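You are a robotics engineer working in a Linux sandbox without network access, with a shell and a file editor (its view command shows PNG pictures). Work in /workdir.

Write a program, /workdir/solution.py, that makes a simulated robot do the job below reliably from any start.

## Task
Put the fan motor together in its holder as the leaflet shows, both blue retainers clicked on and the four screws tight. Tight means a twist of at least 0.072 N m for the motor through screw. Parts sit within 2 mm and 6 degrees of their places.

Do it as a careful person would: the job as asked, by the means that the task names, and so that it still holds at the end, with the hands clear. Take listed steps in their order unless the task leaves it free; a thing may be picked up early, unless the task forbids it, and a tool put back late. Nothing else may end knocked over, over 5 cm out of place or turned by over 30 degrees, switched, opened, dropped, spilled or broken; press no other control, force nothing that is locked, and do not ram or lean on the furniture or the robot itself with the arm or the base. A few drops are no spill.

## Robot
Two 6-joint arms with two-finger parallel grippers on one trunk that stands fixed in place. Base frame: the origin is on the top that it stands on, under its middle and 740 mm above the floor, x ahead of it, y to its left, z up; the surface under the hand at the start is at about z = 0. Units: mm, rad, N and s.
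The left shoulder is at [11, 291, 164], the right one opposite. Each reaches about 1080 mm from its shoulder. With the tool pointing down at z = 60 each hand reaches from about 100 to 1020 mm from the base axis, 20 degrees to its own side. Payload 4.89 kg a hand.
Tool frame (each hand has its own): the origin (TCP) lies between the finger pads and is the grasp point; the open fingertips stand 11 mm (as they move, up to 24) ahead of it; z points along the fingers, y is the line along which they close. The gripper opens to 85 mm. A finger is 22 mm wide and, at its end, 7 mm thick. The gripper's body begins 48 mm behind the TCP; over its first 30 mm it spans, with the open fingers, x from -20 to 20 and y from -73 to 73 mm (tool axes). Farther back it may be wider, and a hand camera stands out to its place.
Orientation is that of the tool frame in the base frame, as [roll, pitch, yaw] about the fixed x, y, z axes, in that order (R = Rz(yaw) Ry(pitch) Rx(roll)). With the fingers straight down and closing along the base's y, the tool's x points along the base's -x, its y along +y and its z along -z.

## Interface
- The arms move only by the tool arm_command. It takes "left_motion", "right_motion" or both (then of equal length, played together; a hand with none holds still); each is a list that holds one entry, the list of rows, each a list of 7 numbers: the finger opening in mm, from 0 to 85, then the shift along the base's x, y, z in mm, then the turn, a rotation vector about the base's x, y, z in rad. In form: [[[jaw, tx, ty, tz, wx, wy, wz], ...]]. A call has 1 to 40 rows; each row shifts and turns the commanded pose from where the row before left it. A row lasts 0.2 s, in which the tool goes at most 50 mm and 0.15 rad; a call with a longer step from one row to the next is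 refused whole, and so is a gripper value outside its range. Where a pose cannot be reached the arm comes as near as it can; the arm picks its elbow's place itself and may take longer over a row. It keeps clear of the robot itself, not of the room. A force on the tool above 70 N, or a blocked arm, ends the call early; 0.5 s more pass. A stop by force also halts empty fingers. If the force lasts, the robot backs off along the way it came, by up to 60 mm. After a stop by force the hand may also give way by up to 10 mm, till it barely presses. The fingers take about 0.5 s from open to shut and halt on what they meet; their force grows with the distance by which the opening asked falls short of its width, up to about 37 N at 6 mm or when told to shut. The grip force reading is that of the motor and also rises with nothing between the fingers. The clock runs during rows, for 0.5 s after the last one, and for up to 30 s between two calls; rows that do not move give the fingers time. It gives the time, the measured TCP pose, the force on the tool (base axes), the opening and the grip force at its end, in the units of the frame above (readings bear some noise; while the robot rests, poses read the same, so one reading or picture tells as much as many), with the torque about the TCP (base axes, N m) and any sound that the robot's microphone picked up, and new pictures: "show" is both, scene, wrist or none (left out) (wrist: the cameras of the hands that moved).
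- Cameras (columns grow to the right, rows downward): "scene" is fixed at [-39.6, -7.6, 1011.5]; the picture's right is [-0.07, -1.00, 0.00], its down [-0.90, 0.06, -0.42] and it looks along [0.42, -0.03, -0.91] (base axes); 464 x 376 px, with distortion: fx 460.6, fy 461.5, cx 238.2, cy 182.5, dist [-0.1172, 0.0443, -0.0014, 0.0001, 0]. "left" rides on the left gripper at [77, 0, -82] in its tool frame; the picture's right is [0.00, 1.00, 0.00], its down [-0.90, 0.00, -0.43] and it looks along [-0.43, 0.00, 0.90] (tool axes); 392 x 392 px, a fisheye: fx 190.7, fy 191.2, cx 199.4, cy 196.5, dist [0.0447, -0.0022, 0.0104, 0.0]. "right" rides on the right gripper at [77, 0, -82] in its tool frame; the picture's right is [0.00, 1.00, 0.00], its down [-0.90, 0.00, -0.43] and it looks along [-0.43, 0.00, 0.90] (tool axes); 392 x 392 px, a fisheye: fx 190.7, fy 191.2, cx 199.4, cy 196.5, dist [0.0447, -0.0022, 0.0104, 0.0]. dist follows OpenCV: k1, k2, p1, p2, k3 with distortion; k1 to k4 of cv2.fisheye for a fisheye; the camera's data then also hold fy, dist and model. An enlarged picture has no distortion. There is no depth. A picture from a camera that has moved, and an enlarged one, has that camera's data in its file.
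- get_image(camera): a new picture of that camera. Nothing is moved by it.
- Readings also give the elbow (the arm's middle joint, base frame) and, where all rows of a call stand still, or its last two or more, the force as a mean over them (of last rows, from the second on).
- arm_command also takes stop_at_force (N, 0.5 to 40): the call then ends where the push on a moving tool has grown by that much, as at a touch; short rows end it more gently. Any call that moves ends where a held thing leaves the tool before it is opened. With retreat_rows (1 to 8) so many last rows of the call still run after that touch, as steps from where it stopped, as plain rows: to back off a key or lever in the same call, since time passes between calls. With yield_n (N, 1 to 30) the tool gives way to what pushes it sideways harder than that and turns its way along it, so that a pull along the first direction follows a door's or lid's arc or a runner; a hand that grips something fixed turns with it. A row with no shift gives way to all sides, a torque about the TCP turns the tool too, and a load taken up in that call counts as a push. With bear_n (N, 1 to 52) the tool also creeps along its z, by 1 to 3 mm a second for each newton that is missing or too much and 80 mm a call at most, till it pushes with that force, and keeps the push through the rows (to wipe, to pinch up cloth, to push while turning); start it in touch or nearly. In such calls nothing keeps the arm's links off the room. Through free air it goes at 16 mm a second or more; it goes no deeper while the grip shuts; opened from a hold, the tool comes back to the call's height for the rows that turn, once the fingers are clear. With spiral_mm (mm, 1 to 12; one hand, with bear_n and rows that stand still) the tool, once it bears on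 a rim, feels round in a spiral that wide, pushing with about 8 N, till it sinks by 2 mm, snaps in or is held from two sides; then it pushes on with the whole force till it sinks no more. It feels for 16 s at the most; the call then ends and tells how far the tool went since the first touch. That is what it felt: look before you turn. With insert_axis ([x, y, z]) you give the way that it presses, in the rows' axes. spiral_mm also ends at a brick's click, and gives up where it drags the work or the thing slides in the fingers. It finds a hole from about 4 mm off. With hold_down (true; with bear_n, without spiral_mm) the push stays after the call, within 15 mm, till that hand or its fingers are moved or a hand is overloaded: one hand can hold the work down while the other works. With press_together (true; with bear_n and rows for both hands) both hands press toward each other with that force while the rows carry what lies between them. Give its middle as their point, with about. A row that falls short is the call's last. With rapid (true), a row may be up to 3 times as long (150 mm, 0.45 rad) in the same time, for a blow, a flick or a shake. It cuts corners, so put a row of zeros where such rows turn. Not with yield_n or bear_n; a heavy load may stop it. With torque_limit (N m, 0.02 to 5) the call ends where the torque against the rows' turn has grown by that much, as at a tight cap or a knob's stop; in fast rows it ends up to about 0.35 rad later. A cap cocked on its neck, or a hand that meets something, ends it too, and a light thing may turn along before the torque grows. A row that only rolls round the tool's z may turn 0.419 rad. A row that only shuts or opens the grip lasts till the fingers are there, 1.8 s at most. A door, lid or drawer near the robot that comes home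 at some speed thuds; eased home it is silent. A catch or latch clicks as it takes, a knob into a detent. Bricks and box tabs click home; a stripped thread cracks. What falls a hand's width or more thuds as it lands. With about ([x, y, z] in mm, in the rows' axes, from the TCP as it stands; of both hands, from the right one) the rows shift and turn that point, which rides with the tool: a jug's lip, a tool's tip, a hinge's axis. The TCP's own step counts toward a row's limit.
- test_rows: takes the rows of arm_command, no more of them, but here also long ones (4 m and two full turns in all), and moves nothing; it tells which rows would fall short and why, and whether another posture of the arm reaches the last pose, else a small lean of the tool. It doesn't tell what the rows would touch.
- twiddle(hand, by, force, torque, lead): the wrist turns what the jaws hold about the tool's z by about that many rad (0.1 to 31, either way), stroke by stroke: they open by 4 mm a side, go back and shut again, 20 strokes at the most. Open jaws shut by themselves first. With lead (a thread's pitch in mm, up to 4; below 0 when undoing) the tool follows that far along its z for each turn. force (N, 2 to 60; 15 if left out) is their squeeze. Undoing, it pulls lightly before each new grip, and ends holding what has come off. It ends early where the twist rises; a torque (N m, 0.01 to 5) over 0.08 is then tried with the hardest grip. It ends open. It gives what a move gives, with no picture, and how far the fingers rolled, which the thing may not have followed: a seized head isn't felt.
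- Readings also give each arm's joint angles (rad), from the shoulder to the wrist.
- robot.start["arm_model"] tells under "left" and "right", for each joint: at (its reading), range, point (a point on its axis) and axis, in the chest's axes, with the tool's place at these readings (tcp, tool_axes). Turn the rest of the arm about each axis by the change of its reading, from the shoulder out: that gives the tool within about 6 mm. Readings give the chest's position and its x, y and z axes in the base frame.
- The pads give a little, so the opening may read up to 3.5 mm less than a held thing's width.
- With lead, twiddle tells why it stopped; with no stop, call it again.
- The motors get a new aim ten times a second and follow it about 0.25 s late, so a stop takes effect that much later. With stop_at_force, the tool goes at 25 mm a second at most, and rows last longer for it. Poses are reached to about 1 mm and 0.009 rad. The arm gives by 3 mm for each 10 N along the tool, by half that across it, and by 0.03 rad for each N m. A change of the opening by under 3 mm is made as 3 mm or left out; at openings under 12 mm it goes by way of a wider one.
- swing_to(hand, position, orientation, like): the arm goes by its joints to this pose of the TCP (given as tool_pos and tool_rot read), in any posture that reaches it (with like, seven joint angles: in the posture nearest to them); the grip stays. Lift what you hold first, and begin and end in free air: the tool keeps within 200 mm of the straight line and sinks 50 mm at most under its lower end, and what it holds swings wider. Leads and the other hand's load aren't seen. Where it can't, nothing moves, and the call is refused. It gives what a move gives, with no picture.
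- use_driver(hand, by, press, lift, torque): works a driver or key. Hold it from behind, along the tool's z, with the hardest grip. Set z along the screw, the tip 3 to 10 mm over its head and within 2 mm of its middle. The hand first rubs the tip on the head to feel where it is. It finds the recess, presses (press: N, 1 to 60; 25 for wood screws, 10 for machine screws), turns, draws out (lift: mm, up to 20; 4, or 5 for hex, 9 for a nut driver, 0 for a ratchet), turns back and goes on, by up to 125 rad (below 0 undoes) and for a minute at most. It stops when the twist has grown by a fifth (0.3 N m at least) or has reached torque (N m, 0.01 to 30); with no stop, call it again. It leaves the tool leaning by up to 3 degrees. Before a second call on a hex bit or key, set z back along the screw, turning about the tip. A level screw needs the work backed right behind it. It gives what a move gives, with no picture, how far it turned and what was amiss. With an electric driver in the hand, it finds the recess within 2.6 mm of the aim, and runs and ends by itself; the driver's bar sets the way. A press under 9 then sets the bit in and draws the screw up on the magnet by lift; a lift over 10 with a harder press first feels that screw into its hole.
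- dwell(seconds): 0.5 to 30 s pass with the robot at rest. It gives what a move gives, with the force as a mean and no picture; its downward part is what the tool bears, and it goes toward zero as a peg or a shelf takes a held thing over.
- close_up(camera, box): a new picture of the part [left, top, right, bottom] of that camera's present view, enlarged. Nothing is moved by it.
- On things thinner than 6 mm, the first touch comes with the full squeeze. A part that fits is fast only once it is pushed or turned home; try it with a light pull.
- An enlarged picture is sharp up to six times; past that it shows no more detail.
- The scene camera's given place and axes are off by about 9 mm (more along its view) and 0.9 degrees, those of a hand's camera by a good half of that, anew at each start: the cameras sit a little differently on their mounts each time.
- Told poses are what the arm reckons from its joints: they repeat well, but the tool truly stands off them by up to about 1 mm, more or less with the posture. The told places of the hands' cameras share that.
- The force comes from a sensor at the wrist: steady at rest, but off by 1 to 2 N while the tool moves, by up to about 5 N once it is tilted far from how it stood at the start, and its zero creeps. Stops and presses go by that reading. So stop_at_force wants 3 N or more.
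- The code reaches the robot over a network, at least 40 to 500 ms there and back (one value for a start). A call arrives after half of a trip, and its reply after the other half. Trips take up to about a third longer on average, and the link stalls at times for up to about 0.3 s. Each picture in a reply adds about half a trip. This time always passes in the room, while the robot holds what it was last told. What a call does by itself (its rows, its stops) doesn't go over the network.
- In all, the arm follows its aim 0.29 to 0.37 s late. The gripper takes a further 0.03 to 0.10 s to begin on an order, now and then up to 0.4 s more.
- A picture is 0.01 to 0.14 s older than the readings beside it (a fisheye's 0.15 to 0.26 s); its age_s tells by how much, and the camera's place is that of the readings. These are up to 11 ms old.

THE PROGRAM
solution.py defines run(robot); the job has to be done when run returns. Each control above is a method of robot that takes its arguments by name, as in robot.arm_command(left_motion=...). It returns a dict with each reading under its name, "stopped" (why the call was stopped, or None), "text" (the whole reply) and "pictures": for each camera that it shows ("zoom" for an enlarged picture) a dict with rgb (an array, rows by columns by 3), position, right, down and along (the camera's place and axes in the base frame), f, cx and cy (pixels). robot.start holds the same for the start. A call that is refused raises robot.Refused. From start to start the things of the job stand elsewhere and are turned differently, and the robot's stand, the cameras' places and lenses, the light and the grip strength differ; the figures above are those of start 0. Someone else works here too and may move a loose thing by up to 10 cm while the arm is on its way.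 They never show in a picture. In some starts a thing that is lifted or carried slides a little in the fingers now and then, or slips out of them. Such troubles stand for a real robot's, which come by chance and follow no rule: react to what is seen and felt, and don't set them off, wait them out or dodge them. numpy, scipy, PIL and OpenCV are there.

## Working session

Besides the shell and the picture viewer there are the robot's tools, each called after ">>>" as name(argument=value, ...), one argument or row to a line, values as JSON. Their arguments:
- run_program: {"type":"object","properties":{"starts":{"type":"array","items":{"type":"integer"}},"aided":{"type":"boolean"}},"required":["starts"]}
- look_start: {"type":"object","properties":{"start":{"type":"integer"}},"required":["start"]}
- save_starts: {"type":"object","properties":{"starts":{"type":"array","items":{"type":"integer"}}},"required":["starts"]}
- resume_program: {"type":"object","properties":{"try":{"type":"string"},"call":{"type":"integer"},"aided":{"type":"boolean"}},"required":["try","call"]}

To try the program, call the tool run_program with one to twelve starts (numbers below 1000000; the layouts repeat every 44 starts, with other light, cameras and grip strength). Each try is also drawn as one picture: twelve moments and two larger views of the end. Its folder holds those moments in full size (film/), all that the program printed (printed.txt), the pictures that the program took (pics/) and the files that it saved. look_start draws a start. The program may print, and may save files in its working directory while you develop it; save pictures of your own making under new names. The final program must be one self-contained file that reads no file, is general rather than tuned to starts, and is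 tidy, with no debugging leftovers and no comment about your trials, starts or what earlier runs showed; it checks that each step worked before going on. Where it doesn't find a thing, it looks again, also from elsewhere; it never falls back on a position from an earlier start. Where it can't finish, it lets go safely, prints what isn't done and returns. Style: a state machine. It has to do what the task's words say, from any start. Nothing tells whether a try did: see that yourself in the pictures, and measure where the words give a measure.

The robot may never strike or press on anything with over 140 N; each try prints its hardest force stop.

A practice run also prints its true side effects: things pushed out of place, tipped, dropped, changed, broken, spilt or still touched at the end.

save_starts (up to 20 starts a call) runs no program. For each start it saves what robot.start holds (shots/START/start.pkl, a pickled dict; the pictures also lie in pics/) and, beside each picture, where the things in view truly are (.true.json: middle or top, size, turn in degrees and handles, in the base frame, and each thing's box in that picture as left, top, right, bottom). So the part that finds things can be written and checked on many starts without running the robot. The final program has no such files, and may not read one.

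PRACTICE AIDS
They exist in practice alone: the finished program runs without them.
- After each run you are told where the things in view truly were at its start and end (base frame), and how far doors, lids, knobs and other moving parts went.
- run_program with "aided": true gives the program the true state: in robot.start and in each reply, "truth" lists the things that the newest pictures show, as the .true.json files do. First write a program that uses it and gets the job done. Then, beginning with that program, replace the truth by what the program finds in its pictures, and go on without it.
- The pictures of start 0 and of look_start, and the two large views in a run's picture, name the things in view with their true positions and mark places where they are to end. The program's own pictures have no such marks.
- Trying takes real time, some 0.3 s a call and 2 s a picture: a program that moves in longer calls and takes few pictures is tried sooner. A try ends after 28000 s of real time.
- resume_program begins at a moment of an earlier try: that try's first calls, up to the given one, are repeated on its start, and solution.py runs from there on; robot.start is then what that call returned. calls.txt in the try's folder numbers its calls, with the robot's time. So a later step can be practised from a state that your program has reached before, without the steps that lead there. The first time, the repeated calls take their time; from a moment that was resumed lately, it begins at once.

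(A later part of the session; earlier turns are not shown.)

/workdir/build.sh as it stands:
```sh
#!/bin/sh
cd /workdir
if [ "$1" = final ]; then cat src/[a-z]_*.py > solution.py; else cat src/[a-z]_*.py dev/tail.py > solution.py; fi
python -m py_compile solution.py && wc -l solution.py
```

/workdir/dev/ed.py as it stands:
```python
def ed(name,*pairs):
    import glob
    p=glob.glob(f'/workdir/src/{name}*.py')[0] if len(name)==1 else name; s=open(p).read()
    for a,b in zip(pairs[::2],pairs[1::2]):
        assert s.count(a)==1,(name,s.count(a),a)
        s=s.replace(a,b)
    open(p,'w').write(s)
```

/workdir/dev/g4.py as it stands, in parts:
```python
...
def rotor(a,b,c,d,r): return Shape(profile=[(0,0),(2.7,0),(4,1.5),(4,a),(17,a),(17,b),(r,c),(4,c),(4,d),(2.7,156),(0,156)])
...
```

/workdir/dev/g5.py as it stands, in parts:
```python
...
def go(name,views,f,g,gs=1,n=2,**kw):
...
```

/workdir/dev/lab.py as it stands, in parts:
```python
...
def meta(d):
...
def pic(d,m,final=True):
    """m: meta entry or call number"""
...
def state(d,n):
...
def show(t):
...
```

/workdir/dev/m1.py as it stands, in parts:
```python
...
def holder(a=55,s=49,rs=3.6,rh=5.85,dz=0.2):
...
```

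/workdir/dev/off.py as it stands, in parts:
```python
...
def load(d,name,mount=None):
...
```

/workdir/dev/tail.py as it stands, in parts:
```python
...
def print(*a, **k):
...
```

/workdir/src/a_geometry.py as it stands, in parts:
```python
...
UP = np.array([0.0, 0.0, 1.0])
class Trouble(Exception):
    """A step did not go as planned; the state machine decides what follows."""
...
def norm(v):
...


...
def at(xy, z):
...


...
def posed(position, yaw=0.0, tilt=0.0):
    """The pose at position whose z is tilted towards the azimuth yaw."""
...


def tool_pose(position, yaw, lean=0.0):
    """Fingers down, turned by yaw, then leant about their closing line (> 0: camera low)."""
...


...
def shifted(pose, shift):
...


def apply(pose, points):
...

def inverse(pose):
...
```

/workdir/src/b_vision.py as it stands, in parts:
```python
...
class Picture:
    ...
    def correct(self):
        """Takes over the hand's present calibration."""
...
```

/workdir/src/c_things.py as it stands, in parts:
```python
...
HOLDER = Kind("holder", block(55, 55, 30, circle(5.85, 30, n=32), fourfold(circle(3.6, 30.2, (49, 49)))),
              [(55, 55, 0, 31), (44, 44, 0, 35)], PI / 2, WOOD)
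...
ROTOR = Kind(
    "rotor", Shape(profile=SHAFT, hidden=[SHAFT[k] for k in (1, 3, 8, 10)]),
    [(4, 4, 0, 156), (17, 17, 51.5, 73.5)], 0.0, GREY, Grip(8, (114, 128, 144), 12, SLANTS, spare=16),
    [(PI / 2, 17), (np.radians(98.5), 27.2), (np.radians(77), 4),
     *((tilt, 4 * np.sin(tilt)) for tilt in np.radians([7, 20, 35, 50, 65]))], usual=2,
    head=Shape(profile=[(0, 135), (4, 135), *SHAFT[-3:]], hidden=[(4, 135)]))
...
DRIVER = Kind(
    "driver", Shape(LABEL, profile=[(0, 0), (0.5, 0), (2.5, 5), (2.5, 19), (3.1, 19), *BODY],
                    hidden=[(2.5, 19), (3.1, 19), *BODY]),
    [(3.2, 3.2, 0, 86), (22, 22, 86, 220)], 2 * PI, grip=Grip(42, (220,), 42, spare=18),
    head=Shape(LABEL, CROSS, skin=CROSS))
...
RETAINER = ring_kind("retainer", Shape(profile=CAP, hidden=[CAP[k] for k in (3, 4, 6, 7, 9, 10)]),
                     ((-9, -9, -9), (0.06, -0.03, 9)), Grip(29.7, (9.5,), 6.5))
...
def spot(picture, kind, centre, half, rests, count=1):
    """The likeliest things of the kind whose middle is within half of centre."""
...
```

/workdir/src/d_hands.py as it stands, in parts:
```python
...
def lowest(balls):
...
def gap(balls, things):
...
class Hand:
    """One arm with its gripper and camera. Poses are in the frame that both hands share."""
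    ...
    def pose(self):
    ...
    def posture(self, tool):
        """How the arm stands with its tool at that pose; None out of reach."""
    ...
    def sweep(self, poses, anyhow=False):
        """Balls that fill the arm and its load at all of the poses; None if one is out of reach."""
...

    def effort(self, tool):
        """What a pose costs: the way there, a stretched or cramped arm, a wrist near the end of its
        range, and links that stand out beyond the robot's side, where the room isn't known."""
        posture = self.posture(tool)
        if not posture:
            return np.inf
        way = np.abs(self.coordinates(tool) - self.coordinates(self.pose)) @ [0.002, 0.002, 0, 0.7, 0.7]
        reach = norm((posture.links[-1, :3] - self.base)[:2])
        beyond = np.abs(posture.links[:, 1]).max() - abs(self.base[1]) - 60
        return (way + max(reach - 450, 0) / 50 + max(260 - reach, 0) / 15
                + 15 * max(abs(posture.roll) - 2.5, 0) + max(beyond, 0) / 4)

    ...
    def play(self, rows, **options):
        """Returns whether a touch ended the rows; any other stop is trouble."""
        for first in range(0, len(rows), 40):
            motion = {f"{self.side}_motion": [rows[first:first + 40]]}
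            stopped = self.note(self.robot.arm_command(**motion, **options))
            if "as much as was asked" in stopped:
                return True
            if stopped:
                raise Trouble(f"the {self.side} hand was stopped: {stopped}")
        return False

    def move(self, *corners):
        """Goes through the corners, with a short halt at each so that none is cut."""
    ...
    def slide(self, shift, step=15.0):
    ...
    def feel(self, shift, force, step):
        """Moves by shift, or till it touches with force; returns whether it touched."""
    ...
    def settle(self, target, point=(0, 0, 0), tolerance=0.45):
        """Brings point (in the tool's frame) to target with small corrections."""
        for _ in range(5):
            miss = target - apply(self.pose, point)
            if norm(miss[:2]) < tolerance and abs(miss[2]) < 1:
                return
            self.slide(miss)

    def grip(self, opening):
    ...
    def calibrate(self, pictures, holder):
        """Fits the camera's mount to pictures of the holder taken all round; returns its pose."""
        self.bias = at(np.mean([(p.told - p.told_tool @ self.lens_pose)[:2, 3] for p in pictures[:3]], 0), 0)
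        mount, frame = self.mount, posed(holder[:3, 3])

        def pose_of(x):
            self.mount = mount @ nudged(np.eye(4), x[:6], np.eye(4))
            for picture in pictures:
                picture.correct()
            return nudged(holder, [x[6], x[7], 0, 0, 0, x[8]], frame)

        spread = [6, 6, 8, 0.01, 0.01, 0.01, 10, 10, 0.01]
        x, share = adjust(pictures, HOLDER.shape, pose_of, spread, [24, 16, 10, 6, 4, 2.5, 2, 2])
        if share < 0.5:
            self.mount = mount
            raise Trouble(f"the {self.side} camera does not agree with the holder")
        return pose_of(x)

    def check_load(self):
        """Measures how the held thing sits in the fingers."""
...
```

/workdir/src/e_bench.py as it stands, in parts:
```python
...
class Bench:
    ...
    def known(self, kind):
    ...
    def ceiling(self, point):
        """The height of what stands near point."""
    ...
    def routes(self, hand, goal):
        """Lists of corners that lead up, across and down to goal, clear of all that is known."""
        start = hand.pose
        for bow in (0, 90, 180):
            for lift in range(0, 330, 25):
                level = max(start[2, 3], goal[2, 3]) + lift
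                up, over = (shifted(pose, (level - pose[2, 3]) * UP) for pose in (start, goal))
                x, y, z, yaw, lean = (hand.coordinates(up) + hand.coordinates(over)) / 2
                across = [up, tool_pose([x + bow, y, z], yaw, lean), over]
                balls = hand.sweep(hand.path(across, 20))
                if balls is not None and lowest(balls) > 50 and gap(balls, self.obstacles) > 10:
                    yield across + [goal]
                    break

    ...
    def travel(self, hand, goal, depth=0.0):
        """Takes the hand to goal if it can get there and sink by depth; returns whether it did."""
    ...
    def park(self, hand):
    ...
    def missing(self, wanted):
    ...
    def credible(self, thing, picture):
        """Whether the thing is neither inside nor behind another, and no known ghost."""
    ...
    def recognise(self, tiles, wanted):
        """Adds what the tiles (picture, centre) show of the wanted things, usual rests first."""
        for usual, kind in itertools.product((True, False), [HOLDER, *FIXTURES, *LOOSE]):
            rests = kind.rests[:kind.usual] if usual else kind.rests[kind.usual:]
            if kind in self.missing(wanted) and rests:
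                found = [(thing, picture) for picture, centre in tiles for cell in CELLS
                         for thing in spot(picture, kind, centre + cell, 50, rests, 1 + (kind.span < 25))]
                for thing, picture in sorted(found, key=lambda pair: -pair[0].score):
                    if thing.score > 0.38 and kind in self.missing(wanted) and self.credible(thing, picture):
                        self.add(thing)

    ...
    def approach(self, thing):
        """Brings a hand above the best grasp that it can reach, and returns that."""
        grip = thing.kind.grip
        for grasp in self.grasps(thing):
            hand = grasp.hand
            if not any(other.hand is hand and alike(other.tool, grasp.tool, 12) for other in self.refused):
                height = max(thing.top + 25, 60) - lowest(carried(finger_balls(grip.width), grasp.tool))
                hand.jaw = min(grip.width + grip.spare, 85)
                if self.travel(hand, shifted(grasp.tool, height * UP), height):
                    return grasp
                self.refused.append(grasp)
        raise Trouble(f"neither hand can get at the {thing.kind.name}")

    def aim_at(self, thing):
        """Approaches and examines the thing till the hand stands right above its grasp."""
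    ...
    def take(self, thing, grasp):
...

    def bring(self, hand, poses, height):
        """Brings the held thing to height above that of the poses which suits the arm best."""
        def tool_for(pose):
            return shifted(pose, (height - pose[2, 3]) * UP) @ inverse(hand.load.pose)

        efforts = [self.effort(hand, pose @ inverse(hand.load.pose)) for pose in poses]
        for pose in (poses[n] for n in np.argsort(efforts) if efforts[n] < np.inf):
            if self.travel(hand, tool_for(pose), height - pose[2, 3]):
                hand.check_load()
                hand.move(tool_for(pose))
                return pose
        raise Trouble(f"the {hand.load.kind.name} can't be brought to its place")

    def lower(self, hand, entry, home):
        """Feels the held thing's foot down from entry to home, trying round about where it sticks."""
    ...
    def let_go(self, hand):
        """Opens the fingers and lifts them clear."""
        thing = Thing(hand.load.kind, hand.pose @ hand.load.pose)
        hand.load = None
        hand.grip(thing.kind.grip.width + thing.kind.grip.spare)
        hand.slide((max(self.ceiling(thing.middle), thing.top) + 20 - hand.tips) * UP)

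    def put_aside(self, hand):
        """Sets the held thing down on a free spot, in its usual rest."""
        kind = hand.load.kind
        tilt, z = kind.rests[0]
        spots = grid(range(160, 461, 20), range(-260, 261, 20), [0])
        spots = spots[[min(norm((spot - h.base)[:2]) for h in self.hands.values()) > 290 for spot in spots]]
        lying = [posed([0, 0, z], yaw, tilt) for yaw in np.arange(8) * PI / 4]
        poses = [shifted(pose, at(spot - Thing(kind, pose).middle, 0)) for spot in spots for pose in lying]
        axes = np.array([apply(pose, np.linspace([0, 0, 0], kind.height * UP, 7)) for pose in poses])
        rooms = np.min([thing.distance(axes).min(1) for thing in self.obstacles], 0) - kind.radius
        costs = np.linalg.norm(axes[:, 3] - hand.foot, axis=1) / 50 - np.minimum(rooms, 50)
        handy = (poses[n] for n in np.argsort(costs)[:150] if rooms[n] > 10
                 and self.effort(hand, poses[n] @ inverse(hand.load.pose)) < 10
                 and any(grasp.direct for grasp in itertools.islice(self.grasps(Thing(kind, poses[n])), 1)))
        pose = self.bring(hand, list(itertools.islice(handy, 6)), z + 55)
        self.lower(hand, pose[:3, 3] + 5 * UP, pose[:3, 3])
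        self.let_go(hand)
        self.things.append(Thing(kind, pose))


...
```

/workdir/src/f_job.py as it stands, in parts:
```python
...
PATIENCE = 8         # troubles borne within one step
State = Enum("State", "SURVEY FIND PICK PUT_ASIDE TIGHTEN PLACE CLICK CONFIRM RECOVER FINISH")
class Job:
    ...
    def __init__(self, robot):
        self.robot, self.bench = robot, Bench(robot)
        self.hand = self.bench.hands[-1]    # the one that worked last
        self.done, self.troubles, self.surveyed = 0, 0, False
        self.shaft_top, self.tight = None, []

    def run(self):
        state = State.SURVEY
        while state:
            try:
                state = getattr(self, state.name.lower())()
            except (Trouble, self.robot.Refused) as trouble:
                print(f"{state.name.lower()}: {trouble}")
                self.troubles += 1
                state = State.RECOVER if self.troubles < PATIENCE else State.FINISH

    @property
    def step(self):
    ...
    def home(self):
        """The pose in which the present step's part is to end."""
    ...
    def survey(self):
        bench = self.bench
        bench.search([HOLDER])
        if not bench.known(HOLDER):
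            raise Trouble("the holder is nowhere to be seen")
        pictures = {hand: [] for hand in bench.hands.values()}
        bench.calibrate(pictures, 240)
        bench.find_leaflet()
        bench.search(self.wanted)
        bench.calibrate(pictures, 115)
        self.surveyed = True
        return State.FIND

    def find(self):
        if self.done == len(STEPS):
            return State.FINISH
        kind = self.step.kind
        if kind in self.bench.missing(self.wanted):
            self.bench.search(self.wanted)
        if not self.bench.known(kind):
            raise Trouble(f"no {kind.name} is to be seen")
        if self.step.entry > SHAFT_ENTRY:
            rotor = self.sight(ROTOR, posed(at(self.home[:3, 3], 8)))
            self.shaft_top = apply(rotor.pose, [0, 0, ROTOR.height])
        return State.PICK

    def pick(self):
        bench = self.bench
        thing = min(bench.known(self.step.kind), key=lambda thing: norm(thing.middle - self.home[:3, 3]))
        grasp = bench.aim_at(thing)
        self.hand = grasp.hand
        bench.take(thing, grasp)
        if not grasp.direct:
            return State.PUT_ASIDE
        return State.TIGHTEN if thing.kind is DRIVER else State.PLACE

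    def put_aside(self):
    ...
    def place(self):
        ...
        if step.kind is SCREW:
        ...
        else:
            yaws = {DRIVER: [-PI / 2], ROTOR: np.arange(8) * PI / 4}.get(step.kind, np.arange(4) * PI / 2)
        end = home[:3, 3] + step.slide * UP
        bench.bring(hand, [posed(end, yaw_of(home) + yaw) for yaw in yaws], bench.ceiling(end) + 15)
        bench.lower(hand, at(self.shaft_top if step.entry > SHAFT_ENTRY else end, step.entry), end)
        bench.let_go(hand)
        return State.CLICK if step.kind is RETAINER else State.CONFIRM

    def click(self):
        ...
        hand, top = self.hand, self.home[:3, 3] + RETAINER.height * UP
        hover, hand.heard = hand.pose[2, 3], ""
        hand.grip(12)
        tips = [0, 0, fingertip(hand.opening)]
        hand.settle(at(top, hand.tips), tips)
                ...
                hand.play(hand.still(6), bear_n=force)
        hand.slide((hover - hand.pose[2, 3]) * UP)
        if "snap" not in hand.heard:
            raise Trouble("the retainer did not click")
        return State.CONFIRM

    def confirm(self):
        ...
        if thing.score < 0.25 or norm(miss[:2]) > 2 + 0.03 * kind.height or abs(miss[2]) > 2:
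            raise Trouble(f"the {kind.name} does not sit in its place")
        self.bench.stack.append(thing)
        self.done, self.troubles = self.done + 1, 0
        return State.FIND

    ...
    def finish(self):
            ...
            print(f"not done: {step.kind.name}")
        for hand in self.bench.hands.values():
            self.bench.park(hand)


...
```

```bash
cd /workdir && W=200 ./lg 022_start2 0 60; cat > /tmp/c1.py <<'E'
exec(open('/workdir/dev/lab.py').read())
d='022_start2'
M=meta(d)
print([(m['n'],m['side'],m['who']) for m in M][:30])
s=state(d,35);holder=[t for t in s['things'] if t.kind is HOLDER][0]
print(show(holder))
for m in M:
    if m['who']=='calibrate' and m['n']<45:
        p=pic(d,m,final=False)
        t0=time.time()
        r=spot(p,HOLDER,holder.middle,30,HOLDER.rests)
        print(m['n'],[show(t) for t in r],time.time()-t0, [t['centre'] for t in m['truth'] if 'holder' in t['name']])
E
OMP_NUM_THREADS=1 python /tmp/c1.py
```

```text
   0    0.0 == STATE SURVEY 0 rear end shield cpu 0
  24   15.2 found holder foot [313.2  -20.63   0.  ] mid [313.2  -20.63  17.5 ] yaw -0.1 tilt 0.0 sc 0.77
  35   42.1 PRINT survey: the left camera does not agree with the holder
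  35   42.1 == STATE RECOVER 0 rear end shield cpu 1
  35   42.1 == STATE SURVEY 0 rear end shield cpu 1
  44   63.8 PRINT survey: the left camera does not agree with the holder
  44   63.8 == STATE RECOVER 0 rear end shield cpu 1
  44   63.8 == STATE SURVEY 0 rear end shield cpu 1
  53   85.6 PRINT survey: the left camera does not agree with the holder
  53   85.6 == STATE RECOVER 0 rear end shield cpu 1
  53   85.6 == STATE SURVEY 0 rear end shield cpu 1
[(3, 'left', 'search'), (4, 'left', 'search'), (5, 'left', 'search'), (6, 'left', 'search'), (7, 'left', 'search'), (8, 'left', 'search'), (11, 'right', 'search'), (12, 'right', 'search'), (13, 'right', 'search'), (14, 'right', 'search'), (15, 'right', 'search'), (16, 'right', 'search'), (19, 'right', 'search'), (20, 'right', 'search'), (21, 'right', 'search'), (22, 'right', 'search'), (23, 'right', 'search'), (24, 'right', 'search'), (29, 'left', 'calibrate'), (32, 'left', 'calibrate'), (35, 'left', 'calibrate'), (38, 'left', 'calibrate'), (41, 'left', 'calibrate'), (44, 'left', 'calibrate'), (47, 'left', 'calibrate'), (50, 'left', 'calibrate'), (53, 'left', 'calibrate'), (56, 'left', 'calibrate'), (59, 'left', 'calibrate'), (62, 'left', 'calibrate')]
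holder foot [313.2  -20.63   0.  ] mid [313.2  -20.63  17.5 ] yaw -0.1 tilt 0.0 az 0 sc 1.00
29 ['holder foot [315.65 -30.69   0.  ] mid [315.65 -30.69  17.5 ] yaw -0.2 tilt 0.0 az 0 sc 0.62'] 0.017746448516845703 []
32 ['holder foot [329.92 -26.27   0.  ] mid [329.92 -26.27  17.5 ] yaw -0.3 tilt 0.0 az 0 sc 0.72'] 0.012918233871459961 []
35 ['holder foot [318.98 -16.21   0.  ] mid [318.98 -16.21  17.5 ] yaw -0.3 tilt 0.0 az 0 sc 0.69'] 0.014600753784179688 []
38 ['holder foot [314.94 -31.71   0.  ] mid [314.94 -31.71  17.5 ] yaw -0.3 tilt 0.0 az 0 sc 0.70'] 0.014042139053344727 []
41 ['holder foot [328.94 -27.11   0.  ] mid [328.94 -27.11  17.5 ] yaw -0.3 tilt 0.0 az 0 sc 0.66'] 0.01209115982055664 []
44 ['holder foot [317.88 -17.15   0.  ] mid [317.88 -17.15  17.5 ] yaw -0.3 tilt 0.0 az 0 sc 0.75'] 0.013873577117919922 []
```

```bash
cd /workdir && W=200 ./lg 022_start3 0 71 | grep found; W=230 ./lg 022_start3 71 78 a; W=230 ./lg 022_start1 229 239 a
```

```text
  24   17.2 found holder foot [269.3  -21.84   0.  ] mid [269.3  -21.84  17.5 ] yaw -0.1 tilt 0.0 sc 0.60
  51   80.8 found driver stand foot [ 370.05 -385.31    0.  ] mid [ 370.05 -385.31   35.  ] yaw -0.0 tilt 0.0 sc 0.53
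  51   80.8 found screw block foot [ 360.23 -234.82    0.  ] mid [ 360.23 -234.82   16.  ] yaw -0.0 tilt 0.0 sc 0.97
  51   80.8 found rotor stand foot [354.87 219.93   0.  ] mid [354.87 219.93  20.  ] yaw -0.0 tilt 0.0 sc 0.97
  51   80.8 found batten foot [ 255.17 -309.58    0.  ] mid [ 255.17 -309.58    4.5 ] yaw -0.0 tilt 0.0 sc 0.90
  51   80.8 found stator foot [343.32 107.5    0.  ] mid [343.32 107.5   21.  ] yaw -1.0 tilt 0.0 sc 0.73
  51   80.8 found front end shield foot [222.61 310.28   0.  ] mid [222.61 310.28  17.5 ] yaw -0.1 tilt 0.0 sc 0.82
  51   80.8 found rear end shield foot [121.81 267.89   0.  ] mid [121.81 267.89  17.  ] yaw 12.1 tilt 0.0 sc 0.72
  51   80.8 found rotor foot [384.57  11.76  27.21] mid [350.71 -57.56  15.67] yaw 64.1 tilt 98.5 sc 0.62
  51   80.8 found retainer foot [ 177.06 -205.73    0.  ] mid [ 177.06 -205.73    5.5 ] yaw 0.0 tilt 0.0 sc 0.68
  51   80.8 found retainer foot [ 434.77 -182.78    0.  ] mid [ 434.77 -182.78    5.5 ] yaw 0.0 tilt 0.0 sc 0.62
  51   80.8 found felt ring foot [ 314.14 -171.02    0.  ] mid [ 314.14 -171.02    5.  ] yaw 0.0 tilt 0.0 sc 0.83
  51   80.8 found felt ring foot [170.33 -75.72   0.  ] mid [170.33 -75.72   5.  ] yaw 0.0 tilt 0.0 sc 0.82
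  51   80.8 found washer foot [ 308.42 -315.39    0.  ] mid [ 308.42 -315.39    2.  ] yaw 0.0 tilt 0.0 sc 0.91
  51   80.8 found washer foot [ 152.62 -317.82    0.  ] mid [ 152.62 -317.82    2.  ] yaw 0.0 tilt 0.0 sc 0.87
  51   80.8 found bush foot [ 428.68 -305.2     0.  ] mid [ 428.68 -305.2     6.  ] yaw 0.0 tilt 0.0 sc 0.88
  51   80.8 found bush foot [ 193.61 -436.25    0.  ] mid [ 193.61 -436.25    6.  ] yaw 0.0 tilt 0.0 sc 0.73
  51   80.8 found sleeve foot [84.61 92.47  0.  ] mid [84.61 92.47  5.  ] yaw 0.0 tilt 0.0 sc 0.81
  71  147.8 calibrated right [-1.64 -3.38  5.98] [ 1.6  -4.43 -1.88] bias [-0.29 -0.07  0.  ] holder [270.17 -24.98] -0.0640158328369874
  71  147.8 == STATE FIND 0 rear end shield cpu 22
  71  147.8 == STATE PICK 0 rear end shield cpu 22
  73  153.5    . arm l 29  [154.4 266.3 341.5] F [-0.9  1.5  0.5] w 37.4 g 0.0 the arm was blocked (forearm on something outside)  
  73  153.5 PRINT pick: the left hand was stopped: stopped in row 20 (left hand): the arm was blocked (forearm on something outside); the commanded pose is now the measured one
  73  153.5 == STATE RECOVER 0 rear end shield cpu 22
  74  156.0    . arm r 8  [270.6 -25.5 211.4] F [ 1.3  0.  -0.5] w 37.8 g 0.1   
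  74  156.0 == STATE FIND 0 rear end shield cpu 22
  74  156.0 == STATE PICK 0 rear end shield cpu 22
  76  157.9    . arm l 15  [153.  266.2 341.5] F [-0.5  1.   0.4] w 37.4 g 0.0 the arm was blocked (forearm on something outside)  
  76  157.9 PRINT pick: the left hand was stopped: stopped in row 4 (left hand): the arm was blocked (forearm on something outside); the commanded pose is now the measured one
  76  157.9 == STATE RECOVER 0 rear end shield cpu 23
  77  159.3    . arm r 2  [270.5 -25.6 223. ] F [ 0.2  0.2 -0.5] w 37.8 g 0.0   
  77  159.3 == STATE FIND 0 rear end shield cpu 23
  77  159.3 == STATE PICK 0 rear end shield cpu 23
 229  395.5    . arm r 4  [269.6 -25.9 107.8] F [-0.6 -0.9 -0.4] w 22.9 g 0.1   
 229  395.5 == STATE CONFIRM 4 washer cpu 30
 231  398.1    . arm r 8  [269.  -25.5 109.9] F [ 0.  -1.  -0.3] w 22.9 g 0.0   
 234  403.5    . arm r 20  [269.  -25.6 109.4] F [-0.4 -0.8 -0.4] w 22.9 g 0.1   
 235  403.5   measure washer 0.81 tint [ 1.21  0.41 -0.73]
 235  403.5 sighted washer foot [268.85 -25.29  54.16] mid [268.85 -25.3   56.16] yaw 0.0 tilt 0.2 sc 0.81 miss [ 0.11  0.21 -0.34] | TRUE [270.0, -25.0, 56.0] yaw -127.0 tilt 0 z [54.0, 58.0] d=[-1.15 -0.3   0.16]
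 235  403.5 == STATE FIND 5 stator cpu 30
 235  403.5 == STATE PICK 5 stator cpu 30
 237  407.6    . arm l 23  [200.5 129.9 339.8] F [-0.2 -0.3  0. ] w 74.4 g 0.1 the arm was blocked (forearm on something outside)  
 237  407.6 PRINT pick: the left hand was stopped: stopped in row 15 (left hand): the arm was blocked (forearm on something outside); the commanded pose is now the measured one
 237  407.6 == STATE RECOVER 5 stator cpu 30
 238  410.2    . arm r 9  [268.5 -25.8 224.2] F [ 0.  -0.9 -0.6] w 22.9 g 0.1   
 238  410.2 == STATE FIND 5 stator cpu 30
 238  410.2 == STATE PICK 5 stator cpu 30
```

```bash
cd /workdir && cat > /tmp/p1.py <<'E'
exec(open('/workdir/dev/lab.py').read())
class R: start=pickle.load(open('/workdir/shots/1/start.pkl','rb'))
h=Hand(R,'left')
print(h.base)
for z in (30,100,180,260,340):
    print('z',z)
    for y in range(480,-61,-60):
        row=[]
        for x in range(80,561,40):
            t=tool_pose([x,y,z],0); 
            out=t[:3,3]-h.base
            p=h.posture(tool_pose([x,y,z],np.arctan2(out[1],out[0])+0.5))
            row.append('%4d'%(np.abs(p.links[:,1]).max()) if p else '   -')
        print('%4d'%y,' '.join(row))
E
OMP_NUM_THREADS=1 python /tmp/p1.py
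```

```text
[ 60.  419.8 164.1]
z 30
 480    -    -    -    -    -    -  504  520  532  541  548  554  559
 420    -    -    -    -    -    -  477  488  497  503  508  512  515
 360    -    -    -    -    -    -  451  457  461  464  467  468  470
 300    -    -    -    -    -    -  421  422  422  423  423  423  424
 240    -    -    -    -  446  430  420  413  409  405  402  400  399
 180    -    -  494  467  444  427  414  404  396  390  386  382  379
 120  475  464  449  433  418  405  393  384  376  370  364  360  356
  60  413  408  401  392  383  373  365  357  350  344  339  334  330
   0  369  358  355  350  344  338  332  326  320  315  311  306  303
 -60  375  365  355  347  339  332  326  321  316  312  309  306  303
z 100
 480    -    -    -    -    -  481  504  520  532  541  548  554  559
 420    -    -    -    -    -  459  477  488  497  503  508  512  515
 360    -    -    -    -    -  443  451  457  461  464  467  468  470
 300    -    -    -    -  418  420  421  422  422  423  423  423  424
 240    -    -  525  491  466  448  435  425  418  413  409  406  403
 180  617  583  546  513  484  461  442  427  416  406  399  393  388
 120  552  534  512  489  466  446  429  414  401  391  382  375  369
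  60  484  475  463  448  432  417  403  390  378  368  360  352  346
   0  422  418  411  401  391  380  369  359  349  340  332  325  319
 -60  375  365  360  354  347  340  332  324  316  312  309  306  303
z 180
 480    -    -    -    -    -  481  504  520  532  541  548  554  559
 420    -    -    -    -    -  459  477  488  497  503  508  512  515
 360    -    -    -    -    -  443  451  457  461  464  467  468  470
 300    -    -    -    -  418  420  421  422  422  423  423  423  424
 240    -    -  529  497  474  456  443  433  425  419  414  410  407
 180  640  605  569  535  506  481  461  444  430  419  410  403  396
 120  594  573  549  523  498  475  455  437  422  409  398  388  380
  60  533  521  506  488  469  450  433  417  402  389  378  368  359
   0  471  464  454  442  429  414  400  387  374  362  352  342  333
 -60  411  407  401  393  383  373  362  351  340  330  320  311  303
z 260
 480    -    -    -    -    -  481  504  520  532  541  548  554  559
 420    -    -    -    -    -  459  477  488  497  503  508  512  515
 360    -    -    -    -    -  443  451  457  461  464  467  468  470
 300    -    -    -    -  418  420  421  422  422  423  423  423  424
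 240    -    -  527  497  475  459  446  437  429  422  417  413  409
 180  642  608  573  541  513  489  469  452  438  426  417  408  401
 120  608  587  563  537  512  489  468  449  433  419  407  397  387
  60  555  543  526  507  488  468  449  432  416  402  389  378  367
   0  497  489  478  465  450  434  419  404  389  376  364  352  342
 -60  437  433  426  416  405  393  381  368  355  343  332  321  311
z 340
 480    -    -    -    -    -  481  504  520  532  541  548  554  559
 420    -    -    -    -    -  459  477  488  497  503  508  512  515
 360    -    -    -    -    -  443  451  457  461  464  467  468  470
 300    -    -    -    -  418  420  421  422  422  423  423  423  424
 240    -    -  521  493  473  458  446  437  429  423  418  414  410
 180  634  601  568  538  511  489  470  454  440  429  419  410  403
 120  605  585  562  537  514  491  471  453  437  423  411  400  390
  60  558  546  530  512  492  473  455  437  421  406  393  381  370
   0  504  496  485  472  457  441  425  410  395  381  368  355  344
 -60  446  442  434  424  413  400  387  374  361  348  335  323  311
```

```bash
cd /workdir && cat > /tmp/e1.py <<'E'
exec(open('/workdir/dev/ed.py').read())
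ed('d',
'''        self.bias = at(np.mean([(p.told - p.told_tool @ self.lens_pose)[:2, 3] for p in pictures[:3]], 0), 0)
        mount, frame = self.mount, posed(holder[:3, 3])

''','''        far = pictures[:3]
        self.bias = at(np.mean([(p.told - p.told_tool @ self.lens_pose)[:2, 3] for p in far], 0), 0)
        places = np.array([thing.pose[:3, 3] for picture in far
                           for thing in spot(picture, HOLDER, holder[:3, 3], 30, HOLDER.rests)])
        if len(places) < 3:
            raise Trouble(f"the {self.side} camera does not see the holder")
        holder = posed(places.mean(0))
        offsets = [(holder[:3, 3] - place) @ p.camera[:3, :3] for place, p in zip(places, far)]
        mount = self.mount @ posed(np.mean(offsets, 0))

''',
'''[x[6], x[7], 0, 0, 0, x[8]], frame)''','''[x[6], x[7], 0, 0, 0, x[8]], holder)''',
'''[24, 16, 10, 6, 4, 2.5, 2, 2])''','''[14, 10, 6, 4, 2.5, 2, 2])''',
'''            self.mount = mount
            raise''','''            self.mount = np.eye(4)
            raise''',
'''        """What a pose costs: the way there, a stretched or cramped arm, a wrist near the end of its
        range, and links that stand out beyond the robot's side, where the room isn't known."""
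        posture = self.posture(tool)
        if not posture:
            return np.inf
''','''        """What a pose costs: the way there, a stretched or cramped arm, a wrist near the end of its
        range, and above all an overhang."""
        posture, raised = self.posture(tool), self.posture(shifted(tool, 80 * UP))
        if not posture or not raised:
            return np.inf
''',
'''        beyond = np.abs(posture.links[:, 1]).max() - abs(self.base[1]) - 60
''','',
'''max(beyond, 0) / 4)''','''2 * self.overhang(raised.links))''',
'''    def effort(self, tool):''','''    def overhang(self, balls):
        """How far the balls stand out beyond the robot's side, where the room isn't known."""
        return max((np.abs(balls[:, 1]) + balls[:, 3]).max() - abs(self.base[1]) - 122, 0)

    def effort(self, tool):''',
'''        for _ in range(5):
            miss = target - apply(self.pose, point)
            if norm(miss[:2]) < tolerance and abs(miss[2]) < 1:
                return
            self.slide(miss)''','''        for gain in (1, 1, 0.7, 0.5, 0.5):
            miss = target - apply(self.pose, point)
            if norm(miss[:2]) < tolerance and abs(miss[2]) < 1:
                return
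            self.slide(gain * miss)''',
'''            if stopped:
                raise Trouble(f"the {self.side} hand was stopped''','''            if "left the tool" in stopped:
                self.load = None
            if stopped:
                raise Trouble(f"the {self.side} hand was stopped''',
)
ed('e',
'''        start = hand.pose
        for bow in (0, 90, 180):
            for lift in range(0, 330, 25):
                level = max(start[2, 3], goal[2, 3]) + lift
                up, over = (shifted(pose, (level - pose[2, 3]) * UP) for pose in (start, goal))
''','''        start = hand.pose
        low, high = sorted([start[2, 3], goal[2, 3]])
        allowed = hand.overhang(hand.sweep([start, goal], anyhow=True)) + 3
        level_or_sloping = np.arange(high, high + 330, 25), np.arange(low, high - 25, 25)
        for bow, levels in itertools.product((0, 90, 180), level_or_sloping):
            for level in levels:
                up, over = (shifted(pose, max(level - pose[2, 3], 0) * UP) for pose in (start, goal))
''',
'''                if balls is not None and lowest(balls) > 50 and gap(balls, self.obstacles) > 10:
''','''                if (balls is not None and lowest(balls) > 50 and hand.overhang(balls) < allowed
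                        and gap(balls, self.obstacles) > 10):
''',
'''                if self.travel(hand, shifted(grasp.tool, height * UP), height):
                    return grasp
                self.refused.append(grasp)
''','''                self.refused.append(grasp)
                if self.travel(hand, shifted(grasp.tool, height * UP), height):
                    return self.refused.pop()
''',
'''                    if thing.score > 0.38 and kind in self.missing(wanted) and self.credible(thing, picture):
''','''                    sure = thing.score > (0.38 if kind.grip else 0.45)
                    if sure and kind in self.missing(wanted) and self.credible(thing, picture):
''')
E
python /tmp/e1.py; cat > /tmp/c2.py <<'E'
exec(open('/workdir/dev/lab.py').read())
class R: start=pickle.load(open('/workdir/shots/1/start.pkl','rb'))
for d in ['022_start0','022_start1','022_start2','022_start3']:
  M=meta(d)
  s=state(d,80);holder=[t for t in s['things'] if t.kind is HOLDER][0].pose
  holder=shifted(holder,[8,-8,0])
  R.start=pickle.load(open(f'/workdir/shots/{d[-1]}/start.pkl','rb'))
  for side in ('left','right'):
    ms=[m for m in M if m['who']=='calibrate' and m['side']==side][:6]
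    if not ms: continue
    h=Hand(R,side);ps=[]
    for m in ms:
        p=pic(d,m,final=False);p.hand=h;p.correct();ps.append(p)
    for n in (3,6):
        holder=h.calibrate(ps[:n],holder)
        print(d,side,n,h.mount[:3,3],Rotation.from_matrix(h.mount[:3,:3]).as_rotvec()*1000,holder[:2,3])
E
OMP_NUM_THREADS=1 python /tmp/c2.py; grep -h calibrated runs/022_start[013]/log.txt | cut -c1-130
```

```text
022_start0 left 3 [-2.64  1.34 -3.86] [2.13 2.54 1.85] [319.9  -25.45]
022_start0 left 6 [-3.43  2.29 -3.95] [5.04 5.01 2.41] [319.87 -25.34]
022_start0 right 3 [-1.05 -3.91 10.12] [0.92 5.63 5.03] [320.36 -25.34]
022_start0 right 6 [-1.65 -2.7   9.89] [4.71 7.29 6.99] [320.39 -25.32]
022_start1 left 3 [1.03 5.44 0.72] [-1.51 -2.39  2.37] [268.92 -24.62]
022_start1 left 6 [1.9  4.39 0.59] [-4.9  -5.69  3.94] [269.02 -24.62]
022_start1 right 3 [ 4.88 -0.52  2.22] [ 0.   -1.7  -3.31] [268.89 -25.46]
022_start1 right 6 [ 6.16 -0.59  1.95] [-0.48 -5.39 -6.18] [268.98 -25.32]
022_start2 left 3 [-2.29 -6.25 -0.96] [ 2.43 -6.74 -6.43] [320.51 -25.18]
022_start2 left 6 [-1.31 -5.72 -1.03] [ 3.92 -9.65 -9.33] [320.53 -25.2 ]
022_start3 left 3 [ 3.19  1.86 -4.45] [-3.71 -0.52  2.09] [270.42 -25.05]
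022_start3 left 6 [ 3.33  1.2  -4.67] [-5.88 -1.3   3.7 ] [270.37 -25.14]
022_start3 right 3 [-2.62 -3.53  5.99] [ 1.16 -1.35 -0.98] [270.15 -25.01]
022_start3 right 6 [-1.74 -3.39  5.98] [ 1.59 -3.86 -3.08] [270.18 -24.98]
  35   55.6 calibrated left [-2.41  1.34 -3.87] [2.13 1.65 2.54] bias [ 0.5  -1.02  0.  ] holder [319.9  -25.45] 0.018434867866698
  46   82.9 calibrated right [-1.13 -3.68 10.13] [1.68 5.76 5.79] bias [-0.12  0.1   0.  ] holder [320.37 -25.34] 0.05209994775648
  60  142.3 calibrated left [-3.42  2.29 -3.95] [5.05 4.96 2.5 ] bias [ 0.5  -1.02  0.  ] holder [319.87 -25.34] 0.079428492821310
  71  170.6 calibrated right [-1.66 -2.69  9.89] [4.72 7.35 6.87] bias [-0.12  0.1   0.  ] holder [320.39 -25.32] 0.02784141110112
  35   40.8 calibrated left [1.07 4.85 0.65] [-3.42 -2.64  2.97] bias [-1.23  0.14  0.  ] holder [268.92 -24.61] 0.142356131579697
  46   64.0 calibrated right [ 4.33 -0.53  2.2 ] [-0.06 -0.09 -2.35] bias [ 0.08 -0.17  0.  ] holder [268.89 -25.46] -0.1186443419
  60  118.1 calibrated left [2.   4.38 0.58] [-4.97 -6.27  5.14] bias [-1.23  0.14  0.  ] holder [269.03 -24.62] -0.03703631524217
  71  142.3 calibrated right [ 6.22 -0.61  1.94] [-0.54 -5.76 -5.26] bias [ 0.08 -0.17  0.  ] holder [268.98 -25.32] -0.0519581269
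  35   45.1 calibrated left [ 2.8   1.63 -4.47] [-4.43  0.58  2.9 ] bias [ 0.84 -0.76  0.  ] holder [270.41 -25.05] 0.073627030470
  46   68.3 calibrated right [-2.26 -3.24  6.  ] [ 2.12 -2.65 -0.49] bias [-0.29 -0.07  0.  ] holder [270.15 -25.02] -0.1002776439
  60  122.9 calibrated left [ 3.4   1.2  -4.66] [-5.9  -1.69  4.52] bias [ 0.84 -0.76  0.  ] holder [270.37 -25.13] -0.04617193798
  71  147.8 calibrated right [-1.64 -3.38  5.98] [ 1.6  -4.43 -1.88] bias [-0.29 -0.07  0.  ] holder [270.17 -24.98] -0.0640158328
```

```bash
cd /workdir && cat > /tmp/e2.py <<'E'
exec(open('/workdir/dev/ed.py').read())
ed('e',
'''    def bring(self, hand, poses, height):
        """Brings the held thing to height above that of the poses which suits the arm best."""
        def tool_for(pose):
            return shifted(pose, (height - pose[2, 3]) * UP) @ inverse(hand.load.pose)

        efforts = [self.effort(hand, pose @ inverse(hand.load.pose)) for pose in poses]
        for pose in (poses[n] for n in np.argsort(efforts) if efforts[n] < np.inf):
            if self.travel(hand, tool_for(pose), height - pose[2, 3]):
                hand.check_load()
                hand.move(tool_for(pose))
                return pose
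''','''    def bring(self, hand, poses, height, exactly=True):
        """Brings the held thing to height above that of the poses which suits the arm best."""
        def tool_for(pose):
            return shifted(pose, (height - pose[2, 3]) * UP) @ inverse(hand.load.pose)

        efforts = [self.effort(hand, pose @ inverse(hand.load.pose)) for pose in poses]
        for pose in (poses[n] for n in np.argsort(efforts) if efforts[n] < np.inf):
            if self.travel(hand, tool_for(pose), height - pose[2, 3]):
                if exactly:
                    hand.check_load()
                    hand.move(tool_for(pose))
                return pose
''',
'''        hand.slide((max(self.ceiling(thing.middle), thing.top) + 20 - hand.tips) * UP)
''','''        hand.slide((max(self.ceiling(thing.middle), thing.top, 40) + 20 - hand.tips) * UP)

    def set_down(self, hand):
        """Lowers the held thing till it rests on whatever is under it, and lets go."""
        height = lowest(hand.sweep([hand.pose], anyhow=True))
        if not hand.feel(min(15 - height, 0) * UP, 5, 4):
            hand.feel(-20 * UP, 4, 1.5)
        self.let_go(hand)

    def withdraw(self, hand):
        """Lifts the hand clear of what stands round it; unless it has a load, it first opens."""
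        height = lowest(hand.sweep([hand.pose], anyhow=True))
        rise = max(self.ceiling(hand.foot if hand.load else hand.pose[:3, 3]), 40) + 20 - height
        if rise > 0:
            if not hand.load:
                hand.grip(hand.opening + 8)
            hand.slide(rise * UP)
''',
'''list(itertools.islice(handy, 6)), z + 55)
        self.lower(hand, pose[:3, 3] + 5 * UP, pose[:3, 3])
        self.let_go(hand)
''','''list(itertools.islice(handy, 6)), z + 55, exactly=False)
        self.set_down(hand)
''')
ed('f',
'''        self.shaft_top, self.tight = None, []
''','''        self.looks = 0                      # left to find the part in its place before it is sought
        self.direct, self.clicked = False, False
        self.shaft_top, self.tight = None, []
''',
'''                state = State.RECOVER if self.troubles < PATIENCE else State.FINISH
''','''                if state is State.FINISH:
                    return
                state = State.RECOVER if self.troubles < PATIENCE else State.FINISH
''',
'''            self.shaft_top = apply(rotor.pose, [0, 0, ROTOR.height])
''','''            top = apply(rotor.pose, [0, 0, ROTOR.height])
            self.shaft_top = top if rotor.score > 0.45 else self.home[:3, 3]
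''',
'''        self.hand = grasp.hand
        bench.take(thing, grasp)
''','''        self.hand, self.direct = grasp.hand, grasp.direct
        bench.take(thing, grasp)
''',
'''        end = home[:3, 3] + step.slide * UP
''','''        end, self.looks = home[:3, 3] + step.slide * UP, 2
''',
'''        return State.CLICK if step.kind is RETAINER else State.CONFIRM
''','''        return State.CONFIRM
''',
'''        hover, hand.heard = hand.pose[2, 3], ""
        hand.grip(12)
''','''        hover, hand.heard = hand.pose[2, 3], ""
        hand.grip(12)
''',
'''        hand.slide((hover - hand.pose[2, 3]) * UP)
        if "snap" not in hand.heard:
            raise''','''        self.clicked = "snap" in hand.heard
        hand.slide((hover - hand.pose[2, 3]) * UP)
        if not self.clicked:
            raise''',
'''            raise Trouble(f"the {kind.name} does not sit in its place")
        self.bench.stack.append(thing)
        self.done, self.troubles = self.done + 1, 0
''','''            self.looks -= 1
            raise Trouble(f"the {kind.name} does not sit in its place")
        if kind is RETAINER and not self.clicked:
            return State.CLICK
        self.bench.stack.append(thing)
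        self.done, self.troubles, self.looks, self.clicked = self.done + 1, 0, 0, False
''',
'''        bench = self.bench
        bench.tiles = {}
        for hand in bench.hands.values():
            if hand.tips < 200:
                hand.slide((200 - hand.tips) * UP)
        if not self.surveyed:
            return State.SURVEY
        if self.hand.load:
            return State.FINISH
        return State.FIND
''','''        """Gets the hand clear and takes the step up again from as far as it has come."""
        self.bench.tiles = {}
        self.bench.withdraw(self.hand)
        if not self.surveyed:
            return State.SURVEY
        if not self.hand.load:
            return State.CONFIRM if self.looks else State.FIND
        if self.step.kind is DRIVER:
            return State.TIGHTEN
        if self.direct and self.troubles % 2:
            return State.PLACE
        self.looks = 0
        return State.PUT_ASIDE
''',
'''        for hand in self.bench.hands.values():
            self.bench.park(hand)
''','''        self.bench.withdraw(self.hand)
        if self.hand.load:
            self.bench.put_aside(self.hand)
        for hand in self.bench.hands.values():
            self.bench.park(hand)
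''',
'''        if not bench.known(HOLDER):
            raise Trouble("the holder is nowhere to be seen")
''','''        if not bench.known(HOLDER):
            raise Trouble("the holder is nowhere to be seen")
''')
E
python /tmp/e2.py; sed -n 1,400p src/f_job.py | grep -n "def click" ; cat > /tmp/g9.py <<'E'
exec(open('/workdir/dev/lab.py').read())
T=pickle.load(open('/workdir/dev/truth20.pkl','rb'))
print(type(T), (list(T)[:3]) if isinstance(T,dict) else len(T))
print(T[0] if not isinstance(T[0],list) else T[0][:40])
E
python /tmp/g9.py | cut -c1-2500; cat dev/g5.py
```

```text
161:    def click(self):
<class 'dict'> [0, 1, 2]
[{'name': 'rear end shield', 'centre': [160.0, -6.0, 17.0], 'size': [68.0, 68.0, 34.0], 'yaw': 100.0, 'tilt': 0, 'foot_top_z': [0.0, 34.0], 'box': [128, -36, 174, -10]}, {'name': 'wound stator', 'centre': [261.0, 200.0, 21.0], 'size': [62.0, 62.0, 42.0], 'yaw': 173.0, 'tilt': 0, 'foot_top_z': [0.0, 42.0], 'box': [235, -12, 287, 31]}, {'name': 'front end shield', 'centre': [437.0, 94.0, 18.0], 'size': [68.0, 68.0, 35.0], 'yaw': 31.0, 'tilt': 0, 'foot_top_z': [0.0, 35.0], 'box': [176, 68, 227, 115]}, {'name': 'motor rotor', 'centre': [377.0, 213.0, 78.0], 'size': [35.0, 35.0, 156.0], 'yaw': 143.0, 'tilt': 7, 'foot_top_z': [-3.0, 158.0], 'box': [258, 40, 306, 75]}, {'name': 'black spacer sleeve', 'centre': [234.0, -220.0, 5.0], 'size': [13.0, 14.0, 10.0], 'yaw': 45.0, 'tilt': 0, 'foot_top_z': [0.0, 10.0], 'box': [52, 14, 65, 27]}, {'name': 'oil felt ring', 'centre': [229.0, -64.0, 5.0], 'size': [23.0, 23.0, 10.0], 'yaw': -110.0, 'tilt': 0, 'foot_top_z': [0.0, 10.0], 'box': [114, -7, 132, 9]}, {'name': 'bronze bush', 'centre': [165.0, -142.0, 6.0], 'size': [14.0, 14.0, 12.0], 'yaw': -128.0, 'tilt': 0, 'foot_top_z': [0.0, 12.0], 'box': [82, -23, 97,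 -10]}, {'name': 'red thrust washer', 'centre': [183.0, -193.0, 2.0], 'size': [15.0, 16.0, 4.0], 'yaw': -98.0, 'tilt': 0, 'foot_top_z': [0.0, 4.0], 'box': [64, -8, 76, 3]}, {'name': 'oil felt ring', 'centre': [267.0, 92.0, 5.0], 'size': [23.0, 23.0, 10.0], 'yaw': 158.0, 'tilt': 0, 'foot_top_z': [0.0, 10.0], 'box': [195, 4, 208, 17]}, {'name': 'bronze bush', 'centre': [448.0, -21.0, 6.0], 'size': [14.0, 14.0, 12.0], 'yaw': 33.0, 'tilt': 0, 'foot_top_z': [0.0, 12.0], 'box': [139, 95, 149, 103]}, {'name': 'red thrust washer', 'centre': [315.0, -348.0, 2.0], 'size': [15.0, 16.0, 4.0], 'yaw': -104.0, 'tilt': 0, 'foot_top_z': [0.0, 4.0], 'box': [16, 63, 25, 73]}, {'name': 'blue bearing retainer', 'centre': [156.0, -300.0, 5.0], 'size': [29.0, 29.0, 11.0], 'yaw': 89.0, 'tilt': 0, 'foot_top_z': [0.0, 11.0], 'box': [22, -5, 42, 13]}, {'name': 'blue bearing retainer', 'centre': [382.0, -115.0, 5.0], 'size': [29.0, 29.0, 11.0], 'yaw': -115.0, 'tilt': 0, 'foot_top_z': [0.0, 11.0], 'box': [91, 64, 109, 83]}, {'name': 'motor through screw', 'centre': [410.0, -190.0, 30.0], 'size': [9.0, 9.0, 52.0], 'yaw': -90.0, 'tilt': 0, 'foot_top_z': [4.0, 56.0], 'box': [55, 87, 66, 95]}, {'name': 'motor through screw', 'centre': [410.0, -220.0, 30.0], 'size': [9.0, 9.0, 52.0], 'yaw': -90.0, 'tilt': 0, 'foot_top_z': [4.0, 56.0], 'box': [44, 89,
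exec(open('/workdir/dev/lab.py').read());fixed_counts()
ims=[]
def go(name,views,f,g,gs=1,n=2,**kw):
    g,P=tune(views,f,g,gs,name=name,**kw)
    for (ps,_),p in zip(views,P):
        for v in ps[:n]: ims.append(draw(v,f(*g),p,1.0))
    return g,P
L=lambda n:load('007_start0',n);D=lambda n:load('016_start0',n)
def box(a,b,h): return Shape(rectangle(a,b,h),skin=1)
go('stick',[([L('stick1'),L('stick0')],posed([305,-310,0]))],box,(45,5,10),2,reaches=(15,8,4,2),spread=(5,5,0,0,0,0.001),n=1)
def leaf(w,dx,h,z0): return Shape(line([0,-w,z0],[0,w,z0]),line([0,w,z0],[dx,w,h]),line([0,-w,z0],[dx,-w,h]),line([dx,-w,h],[dx,w,h]),skin=1)
go('leaf',[([L('leaf0'),L('leaf1'),L('scr0'),L('rot1'),load('013_start0','r_all')],posed([530,-45,0]))],leaf,(215,188,266,2),(8,8,8,3),reaches=(10,8,4,2),spread=(10,10,0,0,0,0.001),n=6)
def drv(w,z0,z1,y): return Shape(line([-w,y,z0],[w,y,z0]),line([-w,y,z1],[w,y,z1]),line([-w,y,z0],[-w,y,z1]),line([w,y,z0],[w,y,z1]),skin=1)
ps=[D('d_before'),D('d_shut'),L('drv3'),L('drv4')]
go('patch',[(ps,posed([418.4,-385.2,6]))],drv,(13,118,186,21.2),(2,8,8,.2),reaches=(15,8,4,2),spread=(.3,.3,0,0,0,0.001),n=2)
def bit(r,z): return Shape(profile=[(0,0),(.5,0),(r,z),(r,19),(3.1,19),(3.1,72),(5,72),(10,80),(10,86),(0,86)])
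go('bit',[([D('d_side2')],posed([350.2,-130.3,179]))],bit,(2.7,7),1,reaches=(15,8,4,2),spread=(2,2,2,.01,.01,0))
ims.append(draw(D('d_tip'),bit(2.7,7),posed([350.2,-130.3,179.5]),1.0))
ims.append(draw(D('d_tip'),drv(13,118,186,21.2),posed([350.2,-130.3,179.5]),1.0))
sheet(ims,4,'/workdir/t.png')
```

```bash
cd /workdir && ./build.sh
```

```text
1508 solution.py
```

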